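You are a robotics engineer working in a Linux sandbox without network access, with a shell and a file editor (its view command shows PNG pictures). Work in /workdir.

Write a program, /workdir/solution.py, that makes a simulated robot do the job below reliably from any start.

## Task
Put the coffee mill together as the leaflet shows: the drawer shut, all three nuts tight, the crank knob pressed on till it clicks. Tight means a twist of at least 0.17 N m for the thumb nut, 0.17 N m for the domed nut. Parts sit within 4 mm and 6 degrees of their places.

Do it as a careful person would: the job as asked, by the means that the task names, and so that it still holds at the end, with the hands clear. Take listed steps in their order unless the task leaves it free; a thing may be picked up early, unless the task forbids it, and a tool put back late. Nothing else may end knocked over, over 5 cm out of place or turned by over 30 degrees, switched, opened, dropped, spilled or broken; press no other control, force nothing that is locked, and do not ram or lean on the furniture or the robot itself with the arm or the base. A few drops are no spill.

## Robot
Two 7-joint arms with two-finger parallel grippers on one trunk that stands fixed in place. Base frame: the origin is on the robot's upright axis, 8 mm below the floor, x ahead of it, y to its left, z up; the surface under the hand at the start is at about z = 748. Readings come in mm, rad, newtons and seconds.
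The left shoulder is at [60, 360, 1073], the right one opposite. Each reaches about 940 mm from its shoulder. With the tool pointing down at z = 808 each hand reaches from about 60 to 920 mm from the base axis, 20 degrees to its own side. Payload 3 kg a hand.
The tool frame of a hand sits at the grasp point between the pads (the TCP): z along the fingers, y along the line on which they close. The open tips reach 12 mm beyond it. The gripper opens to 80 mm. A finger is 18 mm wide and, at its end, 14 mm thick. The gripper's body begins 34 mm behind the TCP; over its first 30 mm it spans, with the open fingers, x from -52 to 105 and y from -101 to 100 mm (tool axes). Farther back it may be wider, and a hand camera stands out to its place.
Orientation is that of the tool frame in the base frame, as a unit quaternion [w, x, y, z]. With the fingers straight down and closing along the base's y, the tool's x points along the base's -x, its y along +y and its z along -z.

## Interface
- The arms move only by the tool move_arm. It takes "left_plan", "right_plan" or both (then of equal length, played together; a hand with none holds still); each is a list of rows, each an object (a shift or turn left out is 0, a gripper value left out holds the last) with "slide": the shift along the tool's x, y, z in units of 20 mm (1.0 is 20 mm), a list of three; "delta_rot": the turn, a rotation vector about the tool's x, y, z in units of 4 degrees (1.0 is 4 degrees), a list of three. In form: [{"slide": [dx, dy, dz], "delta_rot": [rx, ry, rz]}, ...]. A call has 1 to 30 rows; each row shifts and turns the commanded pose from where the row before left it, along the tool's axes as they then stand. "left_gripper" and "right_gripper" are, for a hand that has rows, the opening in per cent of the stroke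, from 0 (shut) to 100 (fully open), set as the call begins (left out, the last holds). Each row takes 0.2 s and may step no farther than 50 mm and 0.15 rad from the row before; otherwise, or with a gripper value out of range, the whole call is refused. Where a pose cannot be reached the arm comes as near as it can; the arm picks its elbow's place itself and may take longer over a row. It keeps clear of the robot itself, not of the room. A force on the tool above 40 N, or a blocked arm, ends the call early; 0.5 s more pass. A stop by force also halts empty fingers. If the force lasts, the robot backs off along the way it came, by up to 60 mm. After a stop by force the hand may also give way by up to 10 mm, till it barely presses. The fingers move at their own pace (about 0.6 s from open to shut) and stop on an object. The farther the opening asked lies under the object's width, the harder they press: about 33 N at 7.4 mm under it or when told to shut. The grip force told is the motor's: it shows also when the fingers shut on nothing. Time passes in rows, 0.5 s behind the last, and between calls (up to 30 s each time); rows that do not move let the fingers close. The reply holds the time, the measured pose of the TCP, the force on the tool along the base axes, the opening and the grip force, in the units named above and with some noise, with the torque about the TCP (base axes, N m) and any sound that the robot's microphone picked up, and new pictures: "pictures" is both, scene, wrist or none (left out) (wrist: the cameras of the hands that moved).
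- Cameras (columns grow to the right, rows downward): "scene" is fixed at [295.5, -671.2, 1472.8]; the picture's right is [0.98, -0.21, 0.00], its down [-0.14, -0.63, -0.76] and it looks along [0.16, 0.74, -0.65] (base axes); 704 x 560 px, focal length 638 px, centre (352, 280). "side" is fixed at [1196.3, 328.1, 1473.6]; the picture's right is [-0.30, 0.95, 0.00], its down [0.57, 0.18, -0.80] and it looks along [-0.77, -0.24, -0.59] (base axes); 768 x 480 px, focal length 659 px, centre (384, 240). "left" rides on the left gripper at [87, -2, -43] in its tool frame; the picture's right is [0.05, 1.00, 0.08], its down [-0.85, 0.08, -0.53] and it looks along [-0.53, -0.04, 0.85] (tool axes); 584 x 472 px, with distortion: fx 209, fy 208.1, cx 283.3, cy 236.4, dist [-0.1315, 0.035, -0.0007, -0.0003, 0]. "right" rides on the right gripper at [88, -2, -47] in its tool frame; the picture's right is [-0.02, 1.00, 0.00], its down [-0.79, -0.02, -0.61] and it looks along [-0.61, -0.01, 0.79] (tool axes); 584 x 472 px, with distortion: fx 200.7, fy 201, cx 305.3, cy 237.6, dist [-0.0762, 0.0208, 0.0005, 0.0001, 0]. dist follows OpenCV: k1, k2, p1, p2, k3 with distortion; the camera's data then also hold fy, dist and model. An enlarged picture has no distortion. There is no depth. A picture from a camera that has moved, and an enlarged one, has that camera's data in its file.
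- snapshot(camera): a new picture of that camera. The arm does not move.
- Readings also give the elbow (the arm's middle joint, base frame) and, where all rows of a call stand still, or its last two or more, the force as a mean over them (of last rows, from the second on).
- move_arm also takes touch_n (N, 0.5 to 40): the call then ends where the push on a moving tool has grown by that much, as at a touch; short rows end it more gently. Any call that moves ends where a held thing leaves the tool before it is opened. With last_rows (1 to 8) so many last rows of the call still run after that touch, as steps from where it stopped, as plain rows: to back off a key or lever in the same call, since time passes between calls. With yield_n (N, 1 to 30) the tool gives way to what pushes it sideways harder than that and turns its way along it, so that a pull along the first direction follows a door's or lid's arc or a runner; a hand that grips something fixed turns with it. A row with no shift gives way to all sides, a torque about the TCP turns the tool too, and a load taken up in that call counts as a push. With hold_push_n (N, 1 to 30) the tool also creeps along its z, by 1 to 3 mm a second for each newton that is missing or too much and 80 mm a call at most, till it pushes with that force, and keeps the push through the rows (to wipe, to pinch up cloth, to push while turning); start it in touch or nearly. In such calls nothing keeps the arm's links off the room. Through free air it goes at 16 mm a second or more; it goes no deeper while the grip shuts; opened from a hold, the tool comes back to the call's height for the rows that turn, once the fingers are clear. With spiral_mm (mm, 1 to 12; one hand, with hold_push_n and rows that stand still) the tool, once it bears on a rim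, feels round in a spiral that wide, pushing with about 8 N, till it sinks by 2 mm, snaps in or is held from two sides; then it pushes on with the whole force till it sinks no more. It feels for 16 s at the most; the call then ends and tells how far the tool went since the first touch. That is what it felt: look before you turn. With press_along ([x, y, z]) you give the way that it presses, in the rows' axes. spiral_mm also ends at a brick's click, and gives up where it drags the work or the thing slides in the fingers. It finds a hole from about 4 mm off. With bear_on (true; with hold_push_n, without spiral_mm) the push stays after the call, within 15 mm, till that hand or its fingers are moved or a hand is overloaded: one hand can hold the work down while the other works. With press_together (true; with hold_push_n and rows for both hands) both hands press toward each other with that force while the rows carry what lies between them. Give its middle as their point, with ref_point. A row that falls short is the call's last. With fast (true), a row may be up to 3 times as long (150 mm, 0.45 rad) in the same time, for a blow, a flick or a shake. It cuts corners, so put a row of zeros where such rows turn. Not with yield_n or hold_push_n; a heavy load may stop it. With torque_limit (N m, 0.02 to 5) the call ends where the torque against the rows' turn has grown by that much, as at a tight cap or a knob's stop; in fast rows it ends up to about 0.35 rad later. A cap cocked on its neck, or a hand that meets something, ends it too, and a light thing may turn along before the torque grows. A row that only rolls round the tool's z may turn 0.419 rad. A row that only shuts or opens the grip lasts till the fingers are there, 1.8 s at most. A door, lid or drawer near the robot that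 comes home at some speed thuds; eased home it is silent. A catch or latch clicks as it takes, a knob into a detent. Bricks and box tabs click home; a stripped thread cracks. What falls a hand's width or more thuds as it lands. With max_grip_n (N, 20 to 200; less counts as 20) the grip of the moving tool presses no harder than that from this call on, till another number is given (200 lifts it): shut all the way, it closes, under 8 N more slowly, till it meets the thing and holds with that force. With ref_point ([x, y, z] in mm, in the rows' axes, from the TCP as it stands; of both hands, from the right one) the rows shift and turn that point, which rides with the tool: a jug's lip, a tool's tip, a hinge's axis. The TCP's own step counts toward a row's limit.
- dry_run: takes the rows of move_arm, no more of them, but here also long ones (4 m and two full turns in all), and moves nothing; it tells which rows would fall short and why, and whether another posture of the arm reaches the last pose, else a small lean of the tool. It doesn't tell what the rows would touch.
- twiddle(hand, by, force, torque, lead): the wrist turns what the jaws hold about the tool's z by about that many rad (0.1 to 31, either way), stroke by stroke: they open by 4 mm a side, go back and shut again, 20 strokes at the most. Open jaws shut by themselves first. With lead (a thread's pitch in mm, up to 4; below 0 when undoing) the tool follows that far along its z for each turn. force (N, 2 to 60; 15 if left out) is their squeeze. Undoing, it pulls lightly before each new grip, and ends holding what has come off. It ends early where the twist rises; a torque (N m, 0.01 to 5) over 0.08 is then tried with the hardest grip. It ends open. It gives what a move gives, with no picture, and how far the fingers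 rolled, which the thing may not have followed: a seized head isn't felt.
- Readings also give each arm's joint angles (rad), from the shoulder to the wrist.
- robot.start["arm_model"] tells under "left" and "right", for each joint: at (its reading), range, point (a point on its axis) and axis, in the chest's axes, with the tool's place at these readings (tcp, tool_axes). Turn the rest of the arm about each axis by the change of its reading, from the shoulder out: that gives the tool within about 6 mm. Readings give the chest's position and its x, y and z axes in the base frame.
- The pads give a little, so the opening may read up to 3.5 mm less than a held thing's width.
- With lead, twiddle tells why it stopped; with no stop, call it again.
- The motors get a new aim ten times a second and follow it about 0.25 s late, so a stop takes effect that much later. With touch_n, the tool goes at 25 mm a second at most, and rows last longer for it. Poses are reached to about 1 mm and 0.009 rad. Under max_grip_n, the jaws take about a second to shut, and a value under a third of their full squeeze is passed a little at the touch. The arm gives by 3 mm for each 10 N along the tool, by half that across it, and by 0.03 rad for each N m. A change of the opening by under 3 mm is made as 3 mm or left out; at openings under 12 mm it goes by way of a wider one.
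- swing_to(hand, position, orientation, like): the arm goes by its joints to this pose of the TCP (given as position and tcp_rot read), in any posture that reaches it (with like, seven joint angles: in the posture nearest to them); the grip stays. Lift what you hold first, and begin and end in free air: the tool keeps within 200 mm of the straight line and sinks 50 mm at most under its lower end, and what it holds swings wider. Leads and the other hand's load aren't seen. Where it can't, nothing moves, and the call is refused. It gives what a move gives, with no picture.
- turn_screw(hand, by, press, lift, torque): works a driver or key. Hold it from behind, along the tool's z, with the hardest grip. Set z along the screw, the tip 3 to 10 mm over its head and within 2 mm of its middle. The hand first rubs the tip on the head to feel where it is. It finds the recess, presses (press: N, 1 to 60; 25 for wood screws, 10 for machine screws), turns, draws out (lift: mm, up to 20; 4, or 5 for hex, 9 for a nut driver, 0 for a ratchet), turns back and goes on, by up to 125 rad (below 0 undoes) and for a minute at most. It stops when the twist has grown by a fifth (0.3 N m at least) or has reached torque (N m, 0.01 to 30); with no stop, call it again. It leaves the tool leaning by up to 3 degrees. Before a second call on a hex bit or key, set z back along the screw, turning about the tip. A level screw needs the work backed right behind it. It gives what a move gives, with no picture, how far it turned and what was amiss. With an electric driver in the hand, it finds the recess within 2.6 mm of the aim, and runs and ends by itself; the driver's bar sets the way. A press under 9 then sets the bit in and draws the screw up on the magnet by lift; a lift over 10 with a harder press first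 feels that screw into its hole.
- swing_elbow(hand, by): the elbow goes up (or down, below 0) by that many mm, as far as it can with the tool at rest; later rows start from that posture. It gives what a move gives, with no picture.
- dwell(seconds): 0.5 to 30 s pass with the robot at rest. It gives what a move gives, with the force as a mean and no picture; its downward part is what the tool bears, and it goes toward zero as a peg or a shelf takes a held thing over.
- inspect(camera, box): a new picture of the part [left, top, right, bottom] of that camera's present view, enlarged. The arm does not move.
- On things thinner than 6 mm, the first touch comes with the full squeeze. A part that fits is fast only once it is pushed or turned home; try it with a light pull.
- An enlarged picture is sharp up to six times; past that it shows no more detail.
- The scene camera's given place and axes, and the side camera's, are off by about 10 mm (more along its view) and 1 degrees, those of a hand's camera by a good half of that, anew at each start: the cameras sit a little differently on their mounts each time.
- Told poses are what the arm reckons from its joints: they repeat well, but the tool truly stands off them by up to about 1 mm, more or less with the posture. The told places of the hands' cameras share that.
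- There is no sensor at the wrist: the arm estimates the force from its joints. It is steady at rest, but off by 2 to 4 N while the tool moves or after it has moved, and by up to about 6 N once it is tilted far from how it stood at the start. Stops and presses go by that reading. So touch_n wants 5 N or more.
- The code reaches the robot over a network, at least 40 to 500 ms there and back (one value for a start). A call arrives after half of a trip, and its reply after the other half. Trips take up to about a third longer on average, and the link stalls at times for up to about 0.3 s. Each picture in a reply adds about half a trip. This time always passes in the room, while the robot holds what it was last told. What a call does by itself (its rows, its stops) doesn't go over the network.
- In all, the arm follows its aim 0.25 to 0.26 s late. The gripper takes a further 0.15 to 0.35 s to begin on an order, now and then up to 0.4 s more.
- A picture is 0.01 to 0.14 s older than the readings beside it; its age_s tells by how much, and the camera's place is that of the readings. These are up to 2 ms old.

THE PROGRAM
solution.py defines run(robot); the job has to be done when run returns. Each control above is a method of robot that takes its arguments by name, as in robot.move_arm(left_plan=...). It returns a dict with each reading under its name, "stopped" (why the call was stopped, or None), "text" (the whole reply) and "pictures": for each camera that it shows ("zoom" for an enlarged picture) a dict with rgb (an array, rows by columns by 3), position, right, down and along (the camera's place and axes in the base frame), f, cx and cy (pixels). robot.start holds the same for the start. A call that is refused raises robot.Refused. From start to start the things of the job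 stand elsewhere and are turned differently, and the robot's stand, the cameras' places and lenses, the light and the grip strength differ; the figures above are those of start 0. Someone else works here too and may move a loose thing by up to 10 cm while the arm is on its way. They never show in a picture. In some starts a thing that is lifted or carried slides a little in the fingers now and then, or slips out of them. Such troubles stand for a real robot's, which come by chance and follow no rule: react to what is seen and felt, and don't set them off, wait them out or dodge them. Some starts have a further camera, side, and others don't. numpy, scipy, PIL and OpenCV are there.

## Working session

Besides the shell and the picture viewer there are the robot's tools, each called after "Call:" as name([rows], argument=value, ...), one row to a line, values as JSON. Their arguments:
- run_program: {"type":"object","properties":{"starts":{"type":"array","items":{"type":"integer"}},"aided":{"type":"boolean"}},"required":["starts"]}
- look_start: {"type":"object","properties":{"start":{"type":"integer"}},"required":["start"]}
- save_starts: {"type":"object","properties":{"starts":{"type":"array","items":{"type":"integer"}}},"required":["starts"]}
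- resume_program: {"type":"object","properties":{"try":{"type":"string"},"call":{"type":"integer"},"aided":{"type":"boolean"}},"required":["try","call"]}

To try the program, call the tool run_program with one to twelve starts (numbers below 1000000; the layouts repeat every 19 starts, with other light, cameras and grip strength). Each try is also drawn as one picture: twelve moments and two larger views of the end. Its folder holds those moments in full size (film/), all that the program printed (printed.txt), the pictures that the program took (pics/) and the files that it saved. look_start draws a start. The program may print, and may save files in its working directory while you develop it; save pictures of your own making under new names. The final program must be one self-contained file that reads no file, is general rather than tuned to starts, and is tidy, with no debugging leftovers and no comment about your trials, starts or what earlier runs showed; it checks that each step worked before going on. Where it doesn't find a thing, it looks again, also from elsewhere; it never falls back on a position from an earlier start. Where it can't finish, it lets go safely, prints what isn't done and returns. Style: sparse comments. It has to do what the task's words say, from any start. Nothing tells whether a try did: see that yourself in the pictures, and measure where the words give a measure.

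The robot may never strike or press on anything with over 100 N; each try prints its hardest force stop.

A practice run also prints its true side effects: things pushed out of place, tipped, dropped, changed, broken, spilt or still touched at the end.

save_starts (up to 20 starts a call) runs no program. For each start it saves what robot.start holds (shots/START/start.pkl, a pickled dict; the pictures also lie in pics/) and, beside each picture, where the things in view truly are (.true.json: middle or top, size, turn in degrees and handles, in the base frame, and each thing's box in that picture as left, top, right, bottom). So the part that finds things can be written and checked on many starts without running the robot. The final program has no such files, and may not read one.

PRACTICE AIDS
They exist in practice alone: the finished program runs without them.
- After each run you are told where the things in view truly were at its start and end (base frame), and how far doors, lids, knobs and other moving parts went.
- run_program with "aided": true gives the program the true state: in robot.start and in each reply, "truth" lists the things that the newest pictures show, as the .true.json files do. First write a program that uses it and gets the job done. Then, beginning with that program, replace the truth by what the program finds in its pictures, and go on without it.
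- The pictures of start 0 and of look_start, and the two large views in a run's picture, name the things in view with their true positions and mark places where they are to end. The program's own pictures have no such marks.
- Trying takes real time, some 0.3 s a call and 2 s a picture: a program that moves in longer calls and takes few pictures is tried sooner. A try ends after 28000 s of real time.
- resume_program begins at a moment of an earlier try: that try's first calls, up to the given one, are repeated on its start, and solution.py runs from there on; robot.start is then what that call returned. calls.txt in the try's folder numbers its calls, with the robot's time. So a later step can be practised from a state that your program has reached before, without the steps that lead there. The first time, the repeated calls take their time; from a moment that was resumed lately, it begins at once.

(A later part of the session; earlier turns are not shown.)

```bash
cd /workdir && cat src/i_job.py src/h_fit.py
```

```text
# ---------------------------------------------------------------- the job

class Job(Fitter):
    def free_hands(self):
        """Notes loads that are gone, and takes empty hands off whatever they are on."""
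        for arm in self.arms:
            arm.rows([STILL] * 2)
            arm.aim = arm.T
            if arm.load and not arm.holds_load():
                thing, arm.load = arm.load, None
                if thing is not self.case:
                    thing.T = shift(*arm.T[:2, 3]) @ self.resting(thing, np.eye(4))
                self.lost.append(thing)
            if not arm.load and arm.squeeze > 5 and arm.width > 2:
                arm.fingers(arm.width + 7)
            if arm.load and arm.load is self.case:
                T = arm.T @ arm.hold
                self.set_down(Hold(0.0, arm, arm.grip, shift(*T[:2, 3], self.table) @ turn(EZ, yaw_of(T)), arm.width + 7))
                self.lost.append(self.case)
            elif arm.T[2, 3] < self.table + 290:
                arm.touch(arm.drawn_in(drawn_back(arm.T, 30)), 12, 4)
                arm.touch(arm.drawn_in(shift(z=50) @ arm.aim), 12, 5)
            if arm.tangled():
                arm.follow(between(arm.aim, shift(z=self.table + 380 - arm.T[2, 3]) @ arm.aim, 15))
                arm.swing(self.berth(arm, self.other(arm).shoulder))

    def recover(self):
        self.free_hands()
        while self.lost:
            thing = self.lost[0]
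            if any(arm.load is thing for arm in self.arms):
                self.put_aside(thing, self.picks(thing))
            before = thing.T
            self.find_again(thing)
            thing.leeway = min(thing.leeway + 0.06, 0.15) if thing.near(before, 3) else 0.0
            self.lost = [t for t in self.lost if t is not thing]

    def insist(self, step, *args):
        for attempt in range(10):
            try:
                if attempt:
                    self.recover()
                return step(*args)
            except Exception as trouble:
                print(f'{trouble}; trying again')
                on_trouble(self, trouble)  #DEV
                self.lost += getattr(trouble, 'things', ())
                last = trouble
        raise Trouble(str(last))

    def fit_part(self, fitting):
        thing = self.mount(fitting)
        finish = {'drawer': self.shut, 'thumb nut': self.tighten, 'domed nut': self.tighten, 'knob': self.press}
        if fitting.kind in finish:
            save(self, (15 - len(self.mill()) + 1, thing))  #DEV
            try:
                finish[fitting.kind](thing, fitting)
            except Exception as trouble:
                print(traceback.format_exc() if not isinstance(trouble, Trouble) else '>'.join(f.name for f in traceback.extract_tb(trouble.__traceback__)))  #DEV
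                thing.seated, thing.guesses = False, list(inv(self.case.T) @ self.halts(fitting))
                raise Trouble(str(trouble), self.case, thing)

    def assemble(self, undone):
        while undone:
            self.insist(self.fit_part, undone[0])
            if undone[0].kind in ('domed nut', 'knob'):
                self.insist(self.point_crank)
            undone.pop(0)
            save(self, (len(undone), None))  #DEV

    def withdraw(self):
        self.free_hands()
        self.unload()
        self.park()


def run(robot):
    job, undone = Job(robot), list(LEAFLET)
    try:
        job.insist(job.survey)
        job.insist(job.make_room)
        job.assemble(undone)
        print('The mill is put together.')
    except Trouble as trouble:
        print(f'Gave up: {trouble}. Not done: {", ".join(f.kind for f in undone)}.')
    try:
        job.insist(job.withdraw)
    except Trouble as trouble:
        print(f'The hands are not clear: {trouble}.')


# ---------------------------------------------------------------- fitting the parts

PITCH, TIGHT, NUT_GRIP, BACKLASH = 1.0, 0.24, 26, 5.0


def likeliest(aims, landings):
    """Where to try next for a hole that has been missed so far; it is less sure along the camera's view."""
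    grid = np.mgrid[-3:3.01:0.15, -2.1:2.11:0.15].transpose(1, 2, 0)
    chance = (1 + ((grid / [1.3, 0.9]) ** 2).sum(-1)) ** -2.5
    for points, weight in ((aims, 0.25), (landings, 0.75)):
        for point in points:
            chance *= 1 - weight * np.exp(-(norm(grid - point, axis=-1) / 0.42) ** 4)
    return grid.reshape(-1, 2)[cv2.GaussianBlur(chance, (0, 0), 2).argmax()]


def ramp(a, b, step):
    """Angles from a to b that begin gently."""
    done = np.cumsum(np.minimum(step / 3 * np.arange(1, 99), step))
    return [*(a + np.sign(b - a) * done[done < abs(b - a)]), b]


class Fitter(Planner):
    def look_past_load(self, arm, points):
        view = arm.look(points)
        view.blockers += [(arm.load.mesh, arm.T @ arm.hold)] if arm.load else []
        return view

    def look_at_mill(self, arm):
        points = np.vstack([t.cloud()[::20] for t in self.mill()])
        return self.look_past_load(arm, points[points[:, 2] > self.table + (90 if self.part('ring').seated else 0)])

    def spin(self, degrees):
        """Turns the model of the spindle and of all that turns with it."""
        axis = self.part('spindle').T
        for thing in self.mill():
            if thing.kind in ('spindle', 'setting ring', 'crank', 'domed nut', 'knob'):
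                thing.T = axis @ turn(EZ, degrees) @ inv(axis) @ thing.T

    def sight_host(self, host, views):
        lean = 0.3 if self.part('bridge').seated else 1.0
        prior, reach, step = ([0.5, 0.5, 0.2, 0, 0, 3], 3, 4) if host.kind == 'crank' else ([0, 0, 0.2, lean, lean, 6], 2, 15)
        fits = [self.refit(host, views, prior, reach, host.T @ turn(EZ, step * k)) for k in (0, -1, 1, -2, 2, 3)]
        host.T = clearly_better(best_fit(fits), fits[0])[0]
        print('  host', ps(inv(self.case.T) @ host.T), apply(inv(self.case.T) @ host.T, [0, 0, 140]), [(round(yaw_of(T)), round(float(q), 2)) for T, q in fits], true('spindle'))  #DEV

    def way_in(self, fitting, way):
        """The part's pose when it has that far still to go, on whatever it is threaded onto."""
        T = self.case.T @ short_of(fitting._replace(seat=self.sized(fitting.seat)), way)
        host = fitting.host and self.part(fitting.host).T
        if fitting.kind == 'lid':
            T = T @ shift(y=np.interp(way, [0, 5.5, 12], [0, -1, 3]))  # past the bridge, then inside the hopper's rim
        elif fitting.host == 'crank':
            T[:2, 3] = apply(host, np.array([CRANK_PIN_X, 0, 20]) * self.scale)[:2]
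        elif fitting.host:
            T[:2, 3] = apply(host, [0, 0, T[2, 3] - host[2, 3]])[:2]
        return T @ turn(EZ, wrap(yaw_of(host) - yaw_of(T), 90)) if fitting.kind in ('setting ring', 'crank') else T

    def halts(self, fitting):
        """Where the part may come to rest on its way in; a drawer that is half out droops."""
        ledge = self.on_case(shift(0, -CASE_LEDGE, CASE_FLOOR))
        return [ledge @ turn(EX, 4 * (fitting.kind == 'drawer' and way > 50)) @ inv(ledge) @ self.way_in(fitting, way)
                for way in np.arange(0, fitting.depth, 4)]

    def line_up(self, arm, fitting, path):
        """Brings the load before its place, and looks how the two stand."""
        depth = fitting.depth * self.scale
        aside = 26 * (fitting.kind in ('bridge', 'crank'))
        before = (lambda: shift(z=4) @ path(depth + 17)) if fitting.kind == 'drawer' else (lambda: path(depth + 10))
        height = max(50, self.table + 190 - before()[2, 3])
        self.travel(arm, arm.drawn_in(shift(z=height) @ before() @ inv(arm.hold) @ shift(y=aside)))
        self.check_hold(arm)
        views = [self.look_at_mill(arm)]
        self.sight_mill(views, 4)
        size = 50 if fitting.kind in ('drawer', 'ring', 'spindle', 'hopper', 'lid') else 18
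        near = apply(path(0.0), block(-size, size, -size, size, -5, min(depth, 50) + 5).V)
        views.append(self.look_past_load(arm, near))
        arm.move(before() @ inv(arm.hold) @ shift(y=aside), 12)
        views.append(self.look_past_load(arm, near))
        self.sight_mill(views)
        if fitting.host:
            self.sight_host(self.part(fitting.host), views[1:])
        self.check_hold(arm)

    def lower(self, arm, fitting, path, pecks=16, lift=3.0):
        """Lowers the load along its path, feeling round where it meets an edge; tells how far it has still to go."""
        across = np.array([unit(np.cross(EZ, arm.T[:3, 1])), unit(arm.T[:3, 1] * [1, 1, 0])])
        depth, offset, twist = fitting.depth * self.scale, np.zeros(2), 0.0
        spread = 2.0 if fitting.slack > 3 else 1.0

        def tool(way):
            return pose(spread * offset @ across) @ path(way) @ turn(EZ, twist) @ inv(arm.hold)

        def left():
            return (arm.T @ arm.hold - path(0.0))[2, 3]

        def aside():
            return across @ (arm.T @ arm.hold - path(left()))[:3, 3] / spread

        above, start = (tool(min(depth + way, left())) for way in (8, 2.5))
        arm.go(between(arm.aim, above, 4) + between(above, start, 2))
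        arm.home_in(start, point=arm.hold[:3, 3], tries=2)
        for _ in range(5):
            arm.follow([tool(way) for way in np.arange(left() - 1, fitting.release - 4, -1.5)], touch_n=7)
            edge, aims, landings, drift = left(), [offset], [aside()], np.zeros(2)
            print('  down to', round(edge, 2), aside(), arm.force, now())  #DEV
            if edge < fitting.release + fitting.slack:
                break
            for peck in range(pecks if edge > depth - 4 else pecks // 2):
                aims.append(likeliest(aims, landings))
                offset, twist = aims[-1] - drift, fitting.play * (0, 1, -1, 2, -2)[peck % 5]
                lifted = shift(z=tool(edge + lift)[2, 3] - arm.aim[2, 3]) @ arm.aim
                down = [tool(edge + way) for way in (lift, 1.5, 0, -1.5, -3)]
                arm.go([lifted, *between(lifted, down[0], 8), *down], rest=0)
                landings.append(aside())
                drift += (aside() - aims[-1]) / (peck + 3)
                print('    peck', round(edge - left(), 2), offset, aside(), twist, arm.force)  #DEV
                if left() < edge - 1.6:
                    break
            else:
                break
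        return left()

    def straddle(self, arm, fitting, path):
        """Gets the bridge over the shoulder of the loose spindle by sight, then onto the studs; tells the way left."""
        spindle, shoulder = self.part('spindle'), SPINDLE_SHOULDER * self.scale * EZ
        for _ in range(14):
            left = self.lower(arm, fitting._replace(release=17.5 * self.scale, play=0.0), path, 4)
            if left < 19.7 * self.scale:
                spindle.T = self.on_case(LEAFLET[2].seat) @ turn(EZ, yaw_of(spindle.T) - yaw_of(self.case.T))
                arm.move(shift(z=1.3) @ arm.T, 2)
                return self.lower(arm, fitting, path, 24, 1.5)
            spindle.T = shift(z=(arm.T @ arm.hold)[2, 3] - apply(spindle.T, shoulder)[2]) @ spindle.T
            arm.move(shift(z=3) @ arm.T, 3)
            view = self.look_past_load(arm, apply(arm.T @ arm.hold, block(-12, 12, -12, 12, 0, 32).V))
            leans = [turn(EX, a) @ turn(EY, b) for a, b, _ in [(0, 0, 0), *circle(1, 0, 6)]]
            spindle.T = best_fit(self.refit(spindle, [view], [0, 0, 0, 2, 2, 2], 2, spindle.T @ lean) for lean in leans)[0]
            print('  in hole', apply(inv(arm.T @ arm.hold) @ spindle.T, shoulder), apply(inv(self.case.T) @ spindle.T, shoulder))  #DEV
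        return left

    def tip_in(self, arm, fitting, path):
        """Dips one side of the ring into its hole, brings it up to the wall and lowers the other; tells the way left."""
        depth, cloud = fitting.depth * self.scale, self.cloud(arm.load)

        def tool(side, deep, aside, tilt):
            T = path(depth - deep)
            return pose(T[:3, 3] + aside * side) @ turn(np.cross(EZ, side), tilt) @ pose(R=T) @ inv(arm.hold)

        back = unit(np.cross(arm.T[:3, 1], EZ))
        side = max(back, -back, key=lambda side: min(self.room(arm, tool(side, 2, 1, 7), arm.width, cloud), 3))
        course = [tool(side, *at) for at in ((-5, -1.5, 7), (-0.6, -1.5, 7), (0.3, 1.8, 7), (4, 1.8, 4), (7, 0.5, 0),
                                             (depth + 3, 0.3, 0))]
        arm.go(between(arm.aim, course[0], 3, 0.03))
        arm.home_in(course[0], point=arm.hold[:3, 3], tries=2)
        for _ in range(3):
            rest = [T for A, B in zip(course, course[1:]) for T in between(A, B, 1.2, 0.02)]
            arm.follow([T for T in rest if (T @ arm.hold)[2, 3] < (arm.T @ arm.hold)[2, 3] + 0.3], touch_n=10)
            left = (arm.T @ arm.hold - path(0.0))[2, 3]
            print('  down to', round(left, 2), side @ back, inv(arm.T)[:3, :3] @ (arm.T @ arm.hold - path(left))[:3, 3], arm.force, now())  #DEV
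            if left < fitting.slack:
                break
        return left

    def slide_in(self, arm, fitting, path):
        """Enters the drawer by one corner, squares it and slides it in; tells how far it has still to go."""
        depth, side = fitting.depth * self.scale, np.sign(arm.grip.G[0, 3])
        corner = shift(side * DRAWER_HALF * self.scale, depth)

        def tool(deep, aside, z, askew=0.0):
            lean = turn(EZ, 7 * side * askew) @ turn(EY, 1.5 * side * askew) @ turn(EX, -1 - askew)
            return path(depth - deep) @ corner @ shift(side * aside, 0, z) @ lean @ inv(corner) @ inv(arm.hold)

        def deep():
            return depth + (inv(path(0.0)) @ arm.T @ arm.hold)[1, 3]

        for aside, z in ((1.2, -1.0), (3.0, -2.0), (0.0, 0.0)):
            course = [tool(-3.5, aside - 4, 4, 1), tool(-3.5, aside - 4, z, 1), tool(5, aside - 4, z, 1),
                      tool(6, aside, z, 1), tool(8, aside, z), tool(14, aside / 2, z / 2)]
            arm.go(between(arm.aim, course[0], 3, 0.03))
            arm.home_in(course[0], point=(arm.hold @ corner)[:3, 3], tries=2)
            arm.follow([T for A, B in zip(course, course[1:]) for T in between(A, B, 1.5, 0.015)], touch_n=10)
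            self.sight_mill([self.look_at_mill(arm)], 1.5, [shift(y=y) for y in (0, 4, 8, 12)], 5)
            print('  drawer in', round(deep(), 1), arm.force)  #DEV
            if deep() > 9:
                arm.touch(tool(depth - fitting.release * self.scale, 0, 0), 10, 3)
                return depth - deep()
            arm.move(tool(-7, 0, 0), 3)
            arm.move(tool(-12, 0, 4), 3)
            self.check_hold(arm)
        return depth

    def look_over(self, arm, thing, *starts, moves=(np.eye(4),)):
        """Looks at a part from where the hand is and from higher up; tells whether it is near one of the poses."""
        views = [arm.look(thing.corners(20))]
        arm.move(arm.drawn_in(shift(z=55) @ arm.aim), 14)
        views += [arm.look(thing.corners(20)), self.look_at_mill(arm)]
        starts = [inv(self.case.T) @ T for T in (thing.T, *starts)]
        for view in views:
            view.blockers.append(thing.solid)
        self.sight_mill(views, 3, moves)
        if thing.kind == 'knob':
            self.sight_host(self.part('crank'), views)
        for view in views:
            view.blockers.pop()
        prior = [1.5, 1.5, 0.3, 0.2, 0.2, 1] if thing.kind == 'drawer' else [1.5, 1.5, 3, 2, 2, 4]
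        fits = [self.refit(thing, views[:2], prior, 3, self.case.T @ T) for T in starts]
        thing.T, quality = best_fit(fits)
        print('  over', thing.kind, ps(inv(self.case.T) @ thing.T), [round(float(q), 2) for _, q in fits], true(thing.kind, self, thing))  #DEV
        return quality + thing.leeway > MILL_FIT

    def off_seat(self, thing, fitting):
        """How far the part is short of its seat, how far beside its way there, and how much it leans."""
        off = inv(self.way_in(fitting, 0.0)) @ thing.T
        way = (short_of(fitting, 1.0) - fitting.seat)[:3, 3]
        return off[:3, 3] @ way, norm(np.cross(off[:3, 3], way)), angle(off[:3, 2], EZ)

    def in_place(self, thing, fitting):
        short, beside, lean = self.off_seat(thing, fitting)
        loose_fit = fitting.slack > 3
        return (-3 < short < fitting.slack + 0.5 and beside < (8 if fitting.kind == 'drawer' else 3)
                and lean < (12 if loose_fit else 5.5) and all(arm.load is not thing for arm in self.arms))

    def put_on(self, thing, fitting):
        hold = self.fetch(thing, fitting)
        arm, way_round = hold.arm, pose(R=inv(self.on_case(fitting.seat)) @ hold.T)

        def path(way):
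            return self.way_in(fitting, way) @ way_round

        self.line_up(arm, fitting, path)
        thing.guesses = [inv(self.case.T) @ T @ way_round for T in self.halts(fitting)]
        ways_in = {'drawer': self.slide_in, 'ring': self.tip_in, 'bridge': self.straddle, 'lid': partial(self.lower, pecks=6)}
        left, depth = ways_in.get(fitting.kind, self.lower)(arm, fitting, path), fitting.depth * self.scale
        if left > {'lid': 4.0, 'bridge': 15.0}.get(fitting.kind, depth - 2.2):
            arm.go([path(way) @ inv(arm.hold) for way in np.arange(left + 3, max(left, depth) + 16, 3)])
            raise Trouble(f'the {thing.kind} did not go in')
        self.let_go(arm, hold.opening)
        if not self.look_over(arm, thing, *self.case.T @ thing.guesses):
            raise Trouble(f'the {thing.kind} is not where it was let go', thing)
        print(' mounted', thing.kind, np.array(self.off_seat(thing, fitting)), now())  #DEV

    def mount(self, fitting):
        thing = self.next_part(fitting)
        if not self.in_place(thing, fitting):
            if fitting.kind == 'drawer' and not self.roomy:
                self.make_room()
            self.put_on(thing, fitting)
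        if not self.in_place(thing, fitting):
            raise Trouble(f'the {thing.kind} is not in its place')
        if fitting.slack < 3 and fitting.kind not in ('spindle', 'crank'):
            self.level(thing)
        thing.seated = True
        return thing

    def level(self, thing):
        seat = self.on_case(next(f.seat for f in LEAFLET if f.kind == thing.kind))
        thing.T = shift(*thing.T[:2, 3], seat[2, 3]) @ turn(EZ, yaw_of(thing.T))

    def slide_home(self, arm, drawer, fitting):
        """Lifts the drawer level by its knob, so that it passes under the bar in the case, and slides it home."""
        knob, hold, site = self.sized(pose(DRAWER_KNOB)), inv(arm.T) @ drawer.T, self.case.T

        def tool(way):
            lift = np.interp(way, [0, 40], [1, 3])
            return self.way_in(fitting, way) @ knob @ shift(z=lift) @ turn(EX, -lift / 2) @ inv(knob) @ inv(hold)

        way = self.off_seat(drawer, fitting)[0]
        arm.go(between(arm.aim, tool(way + 2), 1.5, 0.02))
        if way > 46:
            stopped = arm.touch(tool(42), 10, 2)
            self.sight_mill([self.look_at_mill(arm)], 1.5, [shift(y=y) for y in (0, 4, 8, 12)], 5)
            if stopped or self.case.T is not site:
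                return
        arm.touch(tool(-3.5), 12, 2)
        print('  pushed', ps(inv(tool(0)) @ arm.T), arm.force)  #DEV

    def shut(self, drawer, fitting):
        arms = self.pushers(self.case.T, self.cloud(drawer, self.case), 1)
        if not arms:
            self.make_room()
            raise Trouble('there was no room to push the drawer')
        arm, width, drawer.seated = arms[0], WAISTS['drawer'][0][3] * self.scale, False
        self.travel(arm, shift(z=38) @ self.on_case(short_of(fitting, 66) @ AT_DRAWER_KNOB), width + 12)
        views = [self.look_at_mill(arm), arm.look(apply(self.case.T, block(-50, 50, -170, -50, 0, 60).V))]
        self.sight_mill(views[:1], 4)
        drawer.T, quality = best_fit(self.refit(drawer, views[1:], [1, 2, 2, 2, 0.3, 1.5], 3, T, T) for T in self.halts(fitting))
        print('  drawer at', ps(inv(self.case.T) @ drawer.T), round(quality, 2), true('drawer', self, drawer))  #DEV
        T = drawer.T @ self.sized(AT_DRAWER_KNOB)
        course = between(arm.aim, shift(z=22) @ T, 5) + between(shift(z=22) @ T, T, 3)
        if quality + self.case.leeway < MILL_FIT or not arm.follow(course, touch_n=10):
            raise Trouble('the hand did not get to the knob of the drawer', self.case)
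        arm.home_in(T, tries=2)
        arm.fingers(0)
        print('  knob width', arm.width)  #DEV
        if abs(arm.width - width) < 3:
            self.slide_home(arm, drawer, fitting)
        arm.fingers(width + 9)
        arm.move(pose(35 * EZ - 15 * self.case.T[:3, 1]) @ arm.T, 6)
        if not self.look_over(arm, drawer, *self.halts(fitting)) or self.off_seat(drawer, fitting)[0] > 2.2:
            raise Trouble('the drawer is not shut')
        drawer.seated = self.closed = True

    def come_over(self, arm, thing, yaw, opening):
        """Brings the hand over a part of the mill and finds just where it is."""
        top = apply(thing.T, [0, 0, thing.mesh.V[:, 2].max() + TIP])
        self.travel(arm, tool_pose(top + 75 * EZ, yaw), 45)
        views = [self.look_at_mill(arm), arm.look(thing.corners(16))]
        self.sight_mill(views[:1], 4)
        top = apply(thing.T, [0, 0, thing.mesh.V[:, 2].max() + TIP])
        arm.move(tool_pose(top + 16 * EZ, yaw), 14)
        views.append(arm.look(thing.corners(16)))
        self.sight_mill(views)
        fits = [self.refit(thing, views[1:], [1, 1, 2, 1, 1, 0], 2, shift(z=z) @ thing.T) for z in (0, -3, -6, 3)]
        thing.T, quality = clearly_better(best_fit(fits), fits[0])
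        print('  come over', ps(inv(self.case.T) @ thing.T), round(quality, 2))  #DEV
        if quality + self.case.leeway < MILL_FIT:
            raise Trouble(f'the {thing.kind} is not where it was', self.case)
        arm.fingers(opening)

    def handiest(self, thing, lift):
        """The arm that stands most easily over a part."""
        p = thing.middle + lift * EZ
        return min(self.arms, key=lambda arm: arm.strain(tool_pose(p, arm.easy_yaw(p))) + arm.miss(pose(p))[0] / 500)

    def screw(self, arm, nut, fitting, first, last):
        """Runs the nut down in strokes between two yaws; tells whether it then stands the twist that makes it tight."""
        seat, height = self.way_in(fitting, 0.0)[:3, 3], max(self.off_seat(nut, fitting)[0], 0)
        grip = self.grips[nut.kind][0]

        def tool(yaw):
            return tool_pose(seat + (max(height - 0.6, 0) + grip.G[2, 3]) * EZ, yaw)

        def stroke(end, step, **limit):
            arm.follow([arm.aim, *map(tool, ramp(first, end, step))], rest=0, grip=0, max_grip_n=NUT_GRIP, **limit)
            held, stopped, yaw = arm.width, arm.stopped, first + wrap(lean_and_yaw(arm.aim)[1] - first + 160) - 160
            print('   stroke', round(first - yaw), round(height, 1), arm.width, arm.force, arm.torque[2], bool(stopped))  #DEV
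            if abs(held - grip.width) > 3.5 or stopped and 'torque' not in stopped:
                raise Trouble(f'the fingers lost the {nut.kind}')
            arm.go([arm.aim, *map(tool, ramp(yaw, first, 23.5))], rest=0, grip=grip.width + 7)
            return bool(stopped)

        if arm.touch(tool(first), 10, 3) and arm.miss(tool(first))[0] > 2:
            raise Trouble(f'the fingers met something by the {nut.kind}')
        arm.home_in(tool(first), tries=2)
        while height > -0.4:
            stroke(last, 23.5)
            height -= PITCH * (first - last) / 360
        for _ in range(int(900 / (first - last))):
            if all(stroke(first - 60, 6, torque_limit=TIGHT) for _ in range(2)):
                for _ in range(2):
                    stroke(first - 80, 10)  # the pads slip before the thread is harmed
                return True
            stroke(last, 23.5)
        return False

    def tighten(self, nut, fitting):
        opening = self.grips[nut.kind][0].width + 7
        if nut.kind == 'thumb nut':
            arm, sweep, stud = self.handiest(nut, 100), 130, self.sized(fitting.seat)
            yaw = arm.easy_yaw(nut.middle)
            moves = [stud @ turn(EZ, -a) @ inv(stud) for a in range(0, 45, 4)]  # a tight nut may take the mill along
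        else:
            teams = list(self.teams(self.case.T, yaw_of(self.part('crank').T)))
            if not teams:
                raise Trouble('found no way to hold the crank')
            _, arm, yaw = min(teams, key=lambda team: team[0] + 2 * sum(abs(wrap(team[2] - b)) < 12 for b in self.posts))
            sweep, moves = 40, [np.eye(4)]
            self.posts.append(yaw)
        self.come_over(arm, nut, yaw, opening)
        other = self.other(arm)
        if fitting.host:
            self.fly(other, shift(z=30) @ self.post(self.case.T, yaw, 80), 0)
            other.move(self.post(self.case.T, yaw, 30), 12)
            other.move(self.post(self.case.T, yaw), 6)
            print('  post', other.miss(self.post(self.case.T, yaw)), other.force)  #DEV
        above = arm.aim
        try:
            arm.move(tool_pose(above[:3, 3], yaw + sweep))
            tight = self.screw(arm, nut, fitting, yaw + sweep, yaw - sweep)
        finally:
            arm.fingers(opening)
            lifted = pose(above[:3, 3], arm.aim)
            arm.go(between(arm.aim, lifted, 8) + arm.arc(lifted, above, 8))
            if fitting.host:
                other.move(self.post(self.case.T, yaw - 5, 30), 6)
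                other.move(shift(z=30) @ self.post(self.case.T, yaw, 80), 12)
                self.fly(other, self.berth(other, nut.middle))
                self.spin(yaw + 13 - yaw_of(self.part('crank').T))
                self.level(self.part('crank'))
        before, nut.T = nut.T, self.way_in(fitting, 0.0)
        seen = self.look_over(arm, nut, before, shift(z=3) @ nut.T, moves=moves)
        if not seen or self.off_seat(nut, fitting)[0] > 1.5 or not tight:
            raise Trouble(f'the {nut.kind} is not tight')

    def sight_crank(self, arm):
        crank, axis = self.part('crank'), self.part('spindle').T
        view = arm.look(apply(self.case.T, circle(100 * self.scale, 185 * self.scale)))
        prior = [0.4, 0.4, 0.3, 0, 0, 5]
        T, quality = self.refit(crank, [view], prior, 8)
        if quality < SURE_FIT:
            starts = (axis @ turn(EZ, yaw) @ inv(axis) @ crank.T for yaw in range(0, 360, 6))
            T, quality = best_fit(fit(crank.mesh, T, [view], prior, 5, [self.part('domed nut').solid]) for T in starts)
        self.spin(yaw_of(T) - yaw_of(crank.T))
        print('  crank', ps(inv(self.case.T) @ T), round(quality, 2), true('crank'), true('spindle'), true('setting ring'), true('case'))  #DEV

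    def point_crank(self):
        """Turns the crank, by the tight domed nut, the way that the leaflet shows."""
        nut, grip = self.part('domed nut'), self.grips['domed nut'][0]
        arm = self.handiest(nut, 110)
        for within in (1.0, 1.0, 1.2, 1.5, 1.8, 3.0):
            p, yaw = apply(nut.T, grip.G[:3, 3]), arm.easy_yaw(nut.middle)
            self.travel(arm, tool_pose(p + 105 * EZ, yaw), 45)
            self.sight_crank(arm)
            self.sight_mill([self.look_at_mill(arm)], 3)
            error = wrap(yaw_of(self.case.T) + BACKLASH / 5 - yaw_of(self.part('crank').T))
            if abs(error) < within:
                return
            self.come_over(arm, nut, yaw - error / 2, grip.width + 7)
            p = apply(nut.T, grip.G[:3, 3])
            arm.touch(tool_pose(p, yaw - error / 2), 10, 3)
            arm.go([arm.aim] + [tool_pose(p, yaw + error * k) for k in -np.cos(np.linspace(0, np.pi, int(abs(error) / 5) + 4)) / 2],
                   rest=3, grip=0, max_grip_n=NUT_GRIP)
            arm.fingers(grip.width + 7)
            self.spin(error)
            arm.move(shift(z=35) @ arm.aim, 8)
        raise Trouble('the crank does not point the way of the leaflet')

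    def press(self, knob, fitting):
        arm = self.handiest(knob, 100)
        yaw = arm.easy_yaw(knob.middle)
        self.come_over(arm, knob, yaw, 0)
        seat = self.way_in(fitting, 0.0)
        home = tool_pose(apply(seat, [0, 0, knob.mesh.V[:, 2].max() + TIP]), yaw)
        arm.home_in(shift(z=self.off_seat(knob, fitting)[0] + 4) @ home, tries=2)
        for force in (14, 22, 31):
            arm.touch(shift(z=-20) @ home, force)
            clicked = 'snap' in arm.text or 'click' in arm.text
            print('  pressed', force, (arm.T - home)[:3, 3], arm.force)  #DEV
            if clicked:
                break
        arm.move(shift(z=30) @ home, 6)
        before, knob.T = knob.T, seat
        if not self.look_over(arm, knob, before) or self.off_seat(knob, fitting)[0] > (2.5 if clicked else 1.0):
            raise Trouble('the knob has not clicked on')
```

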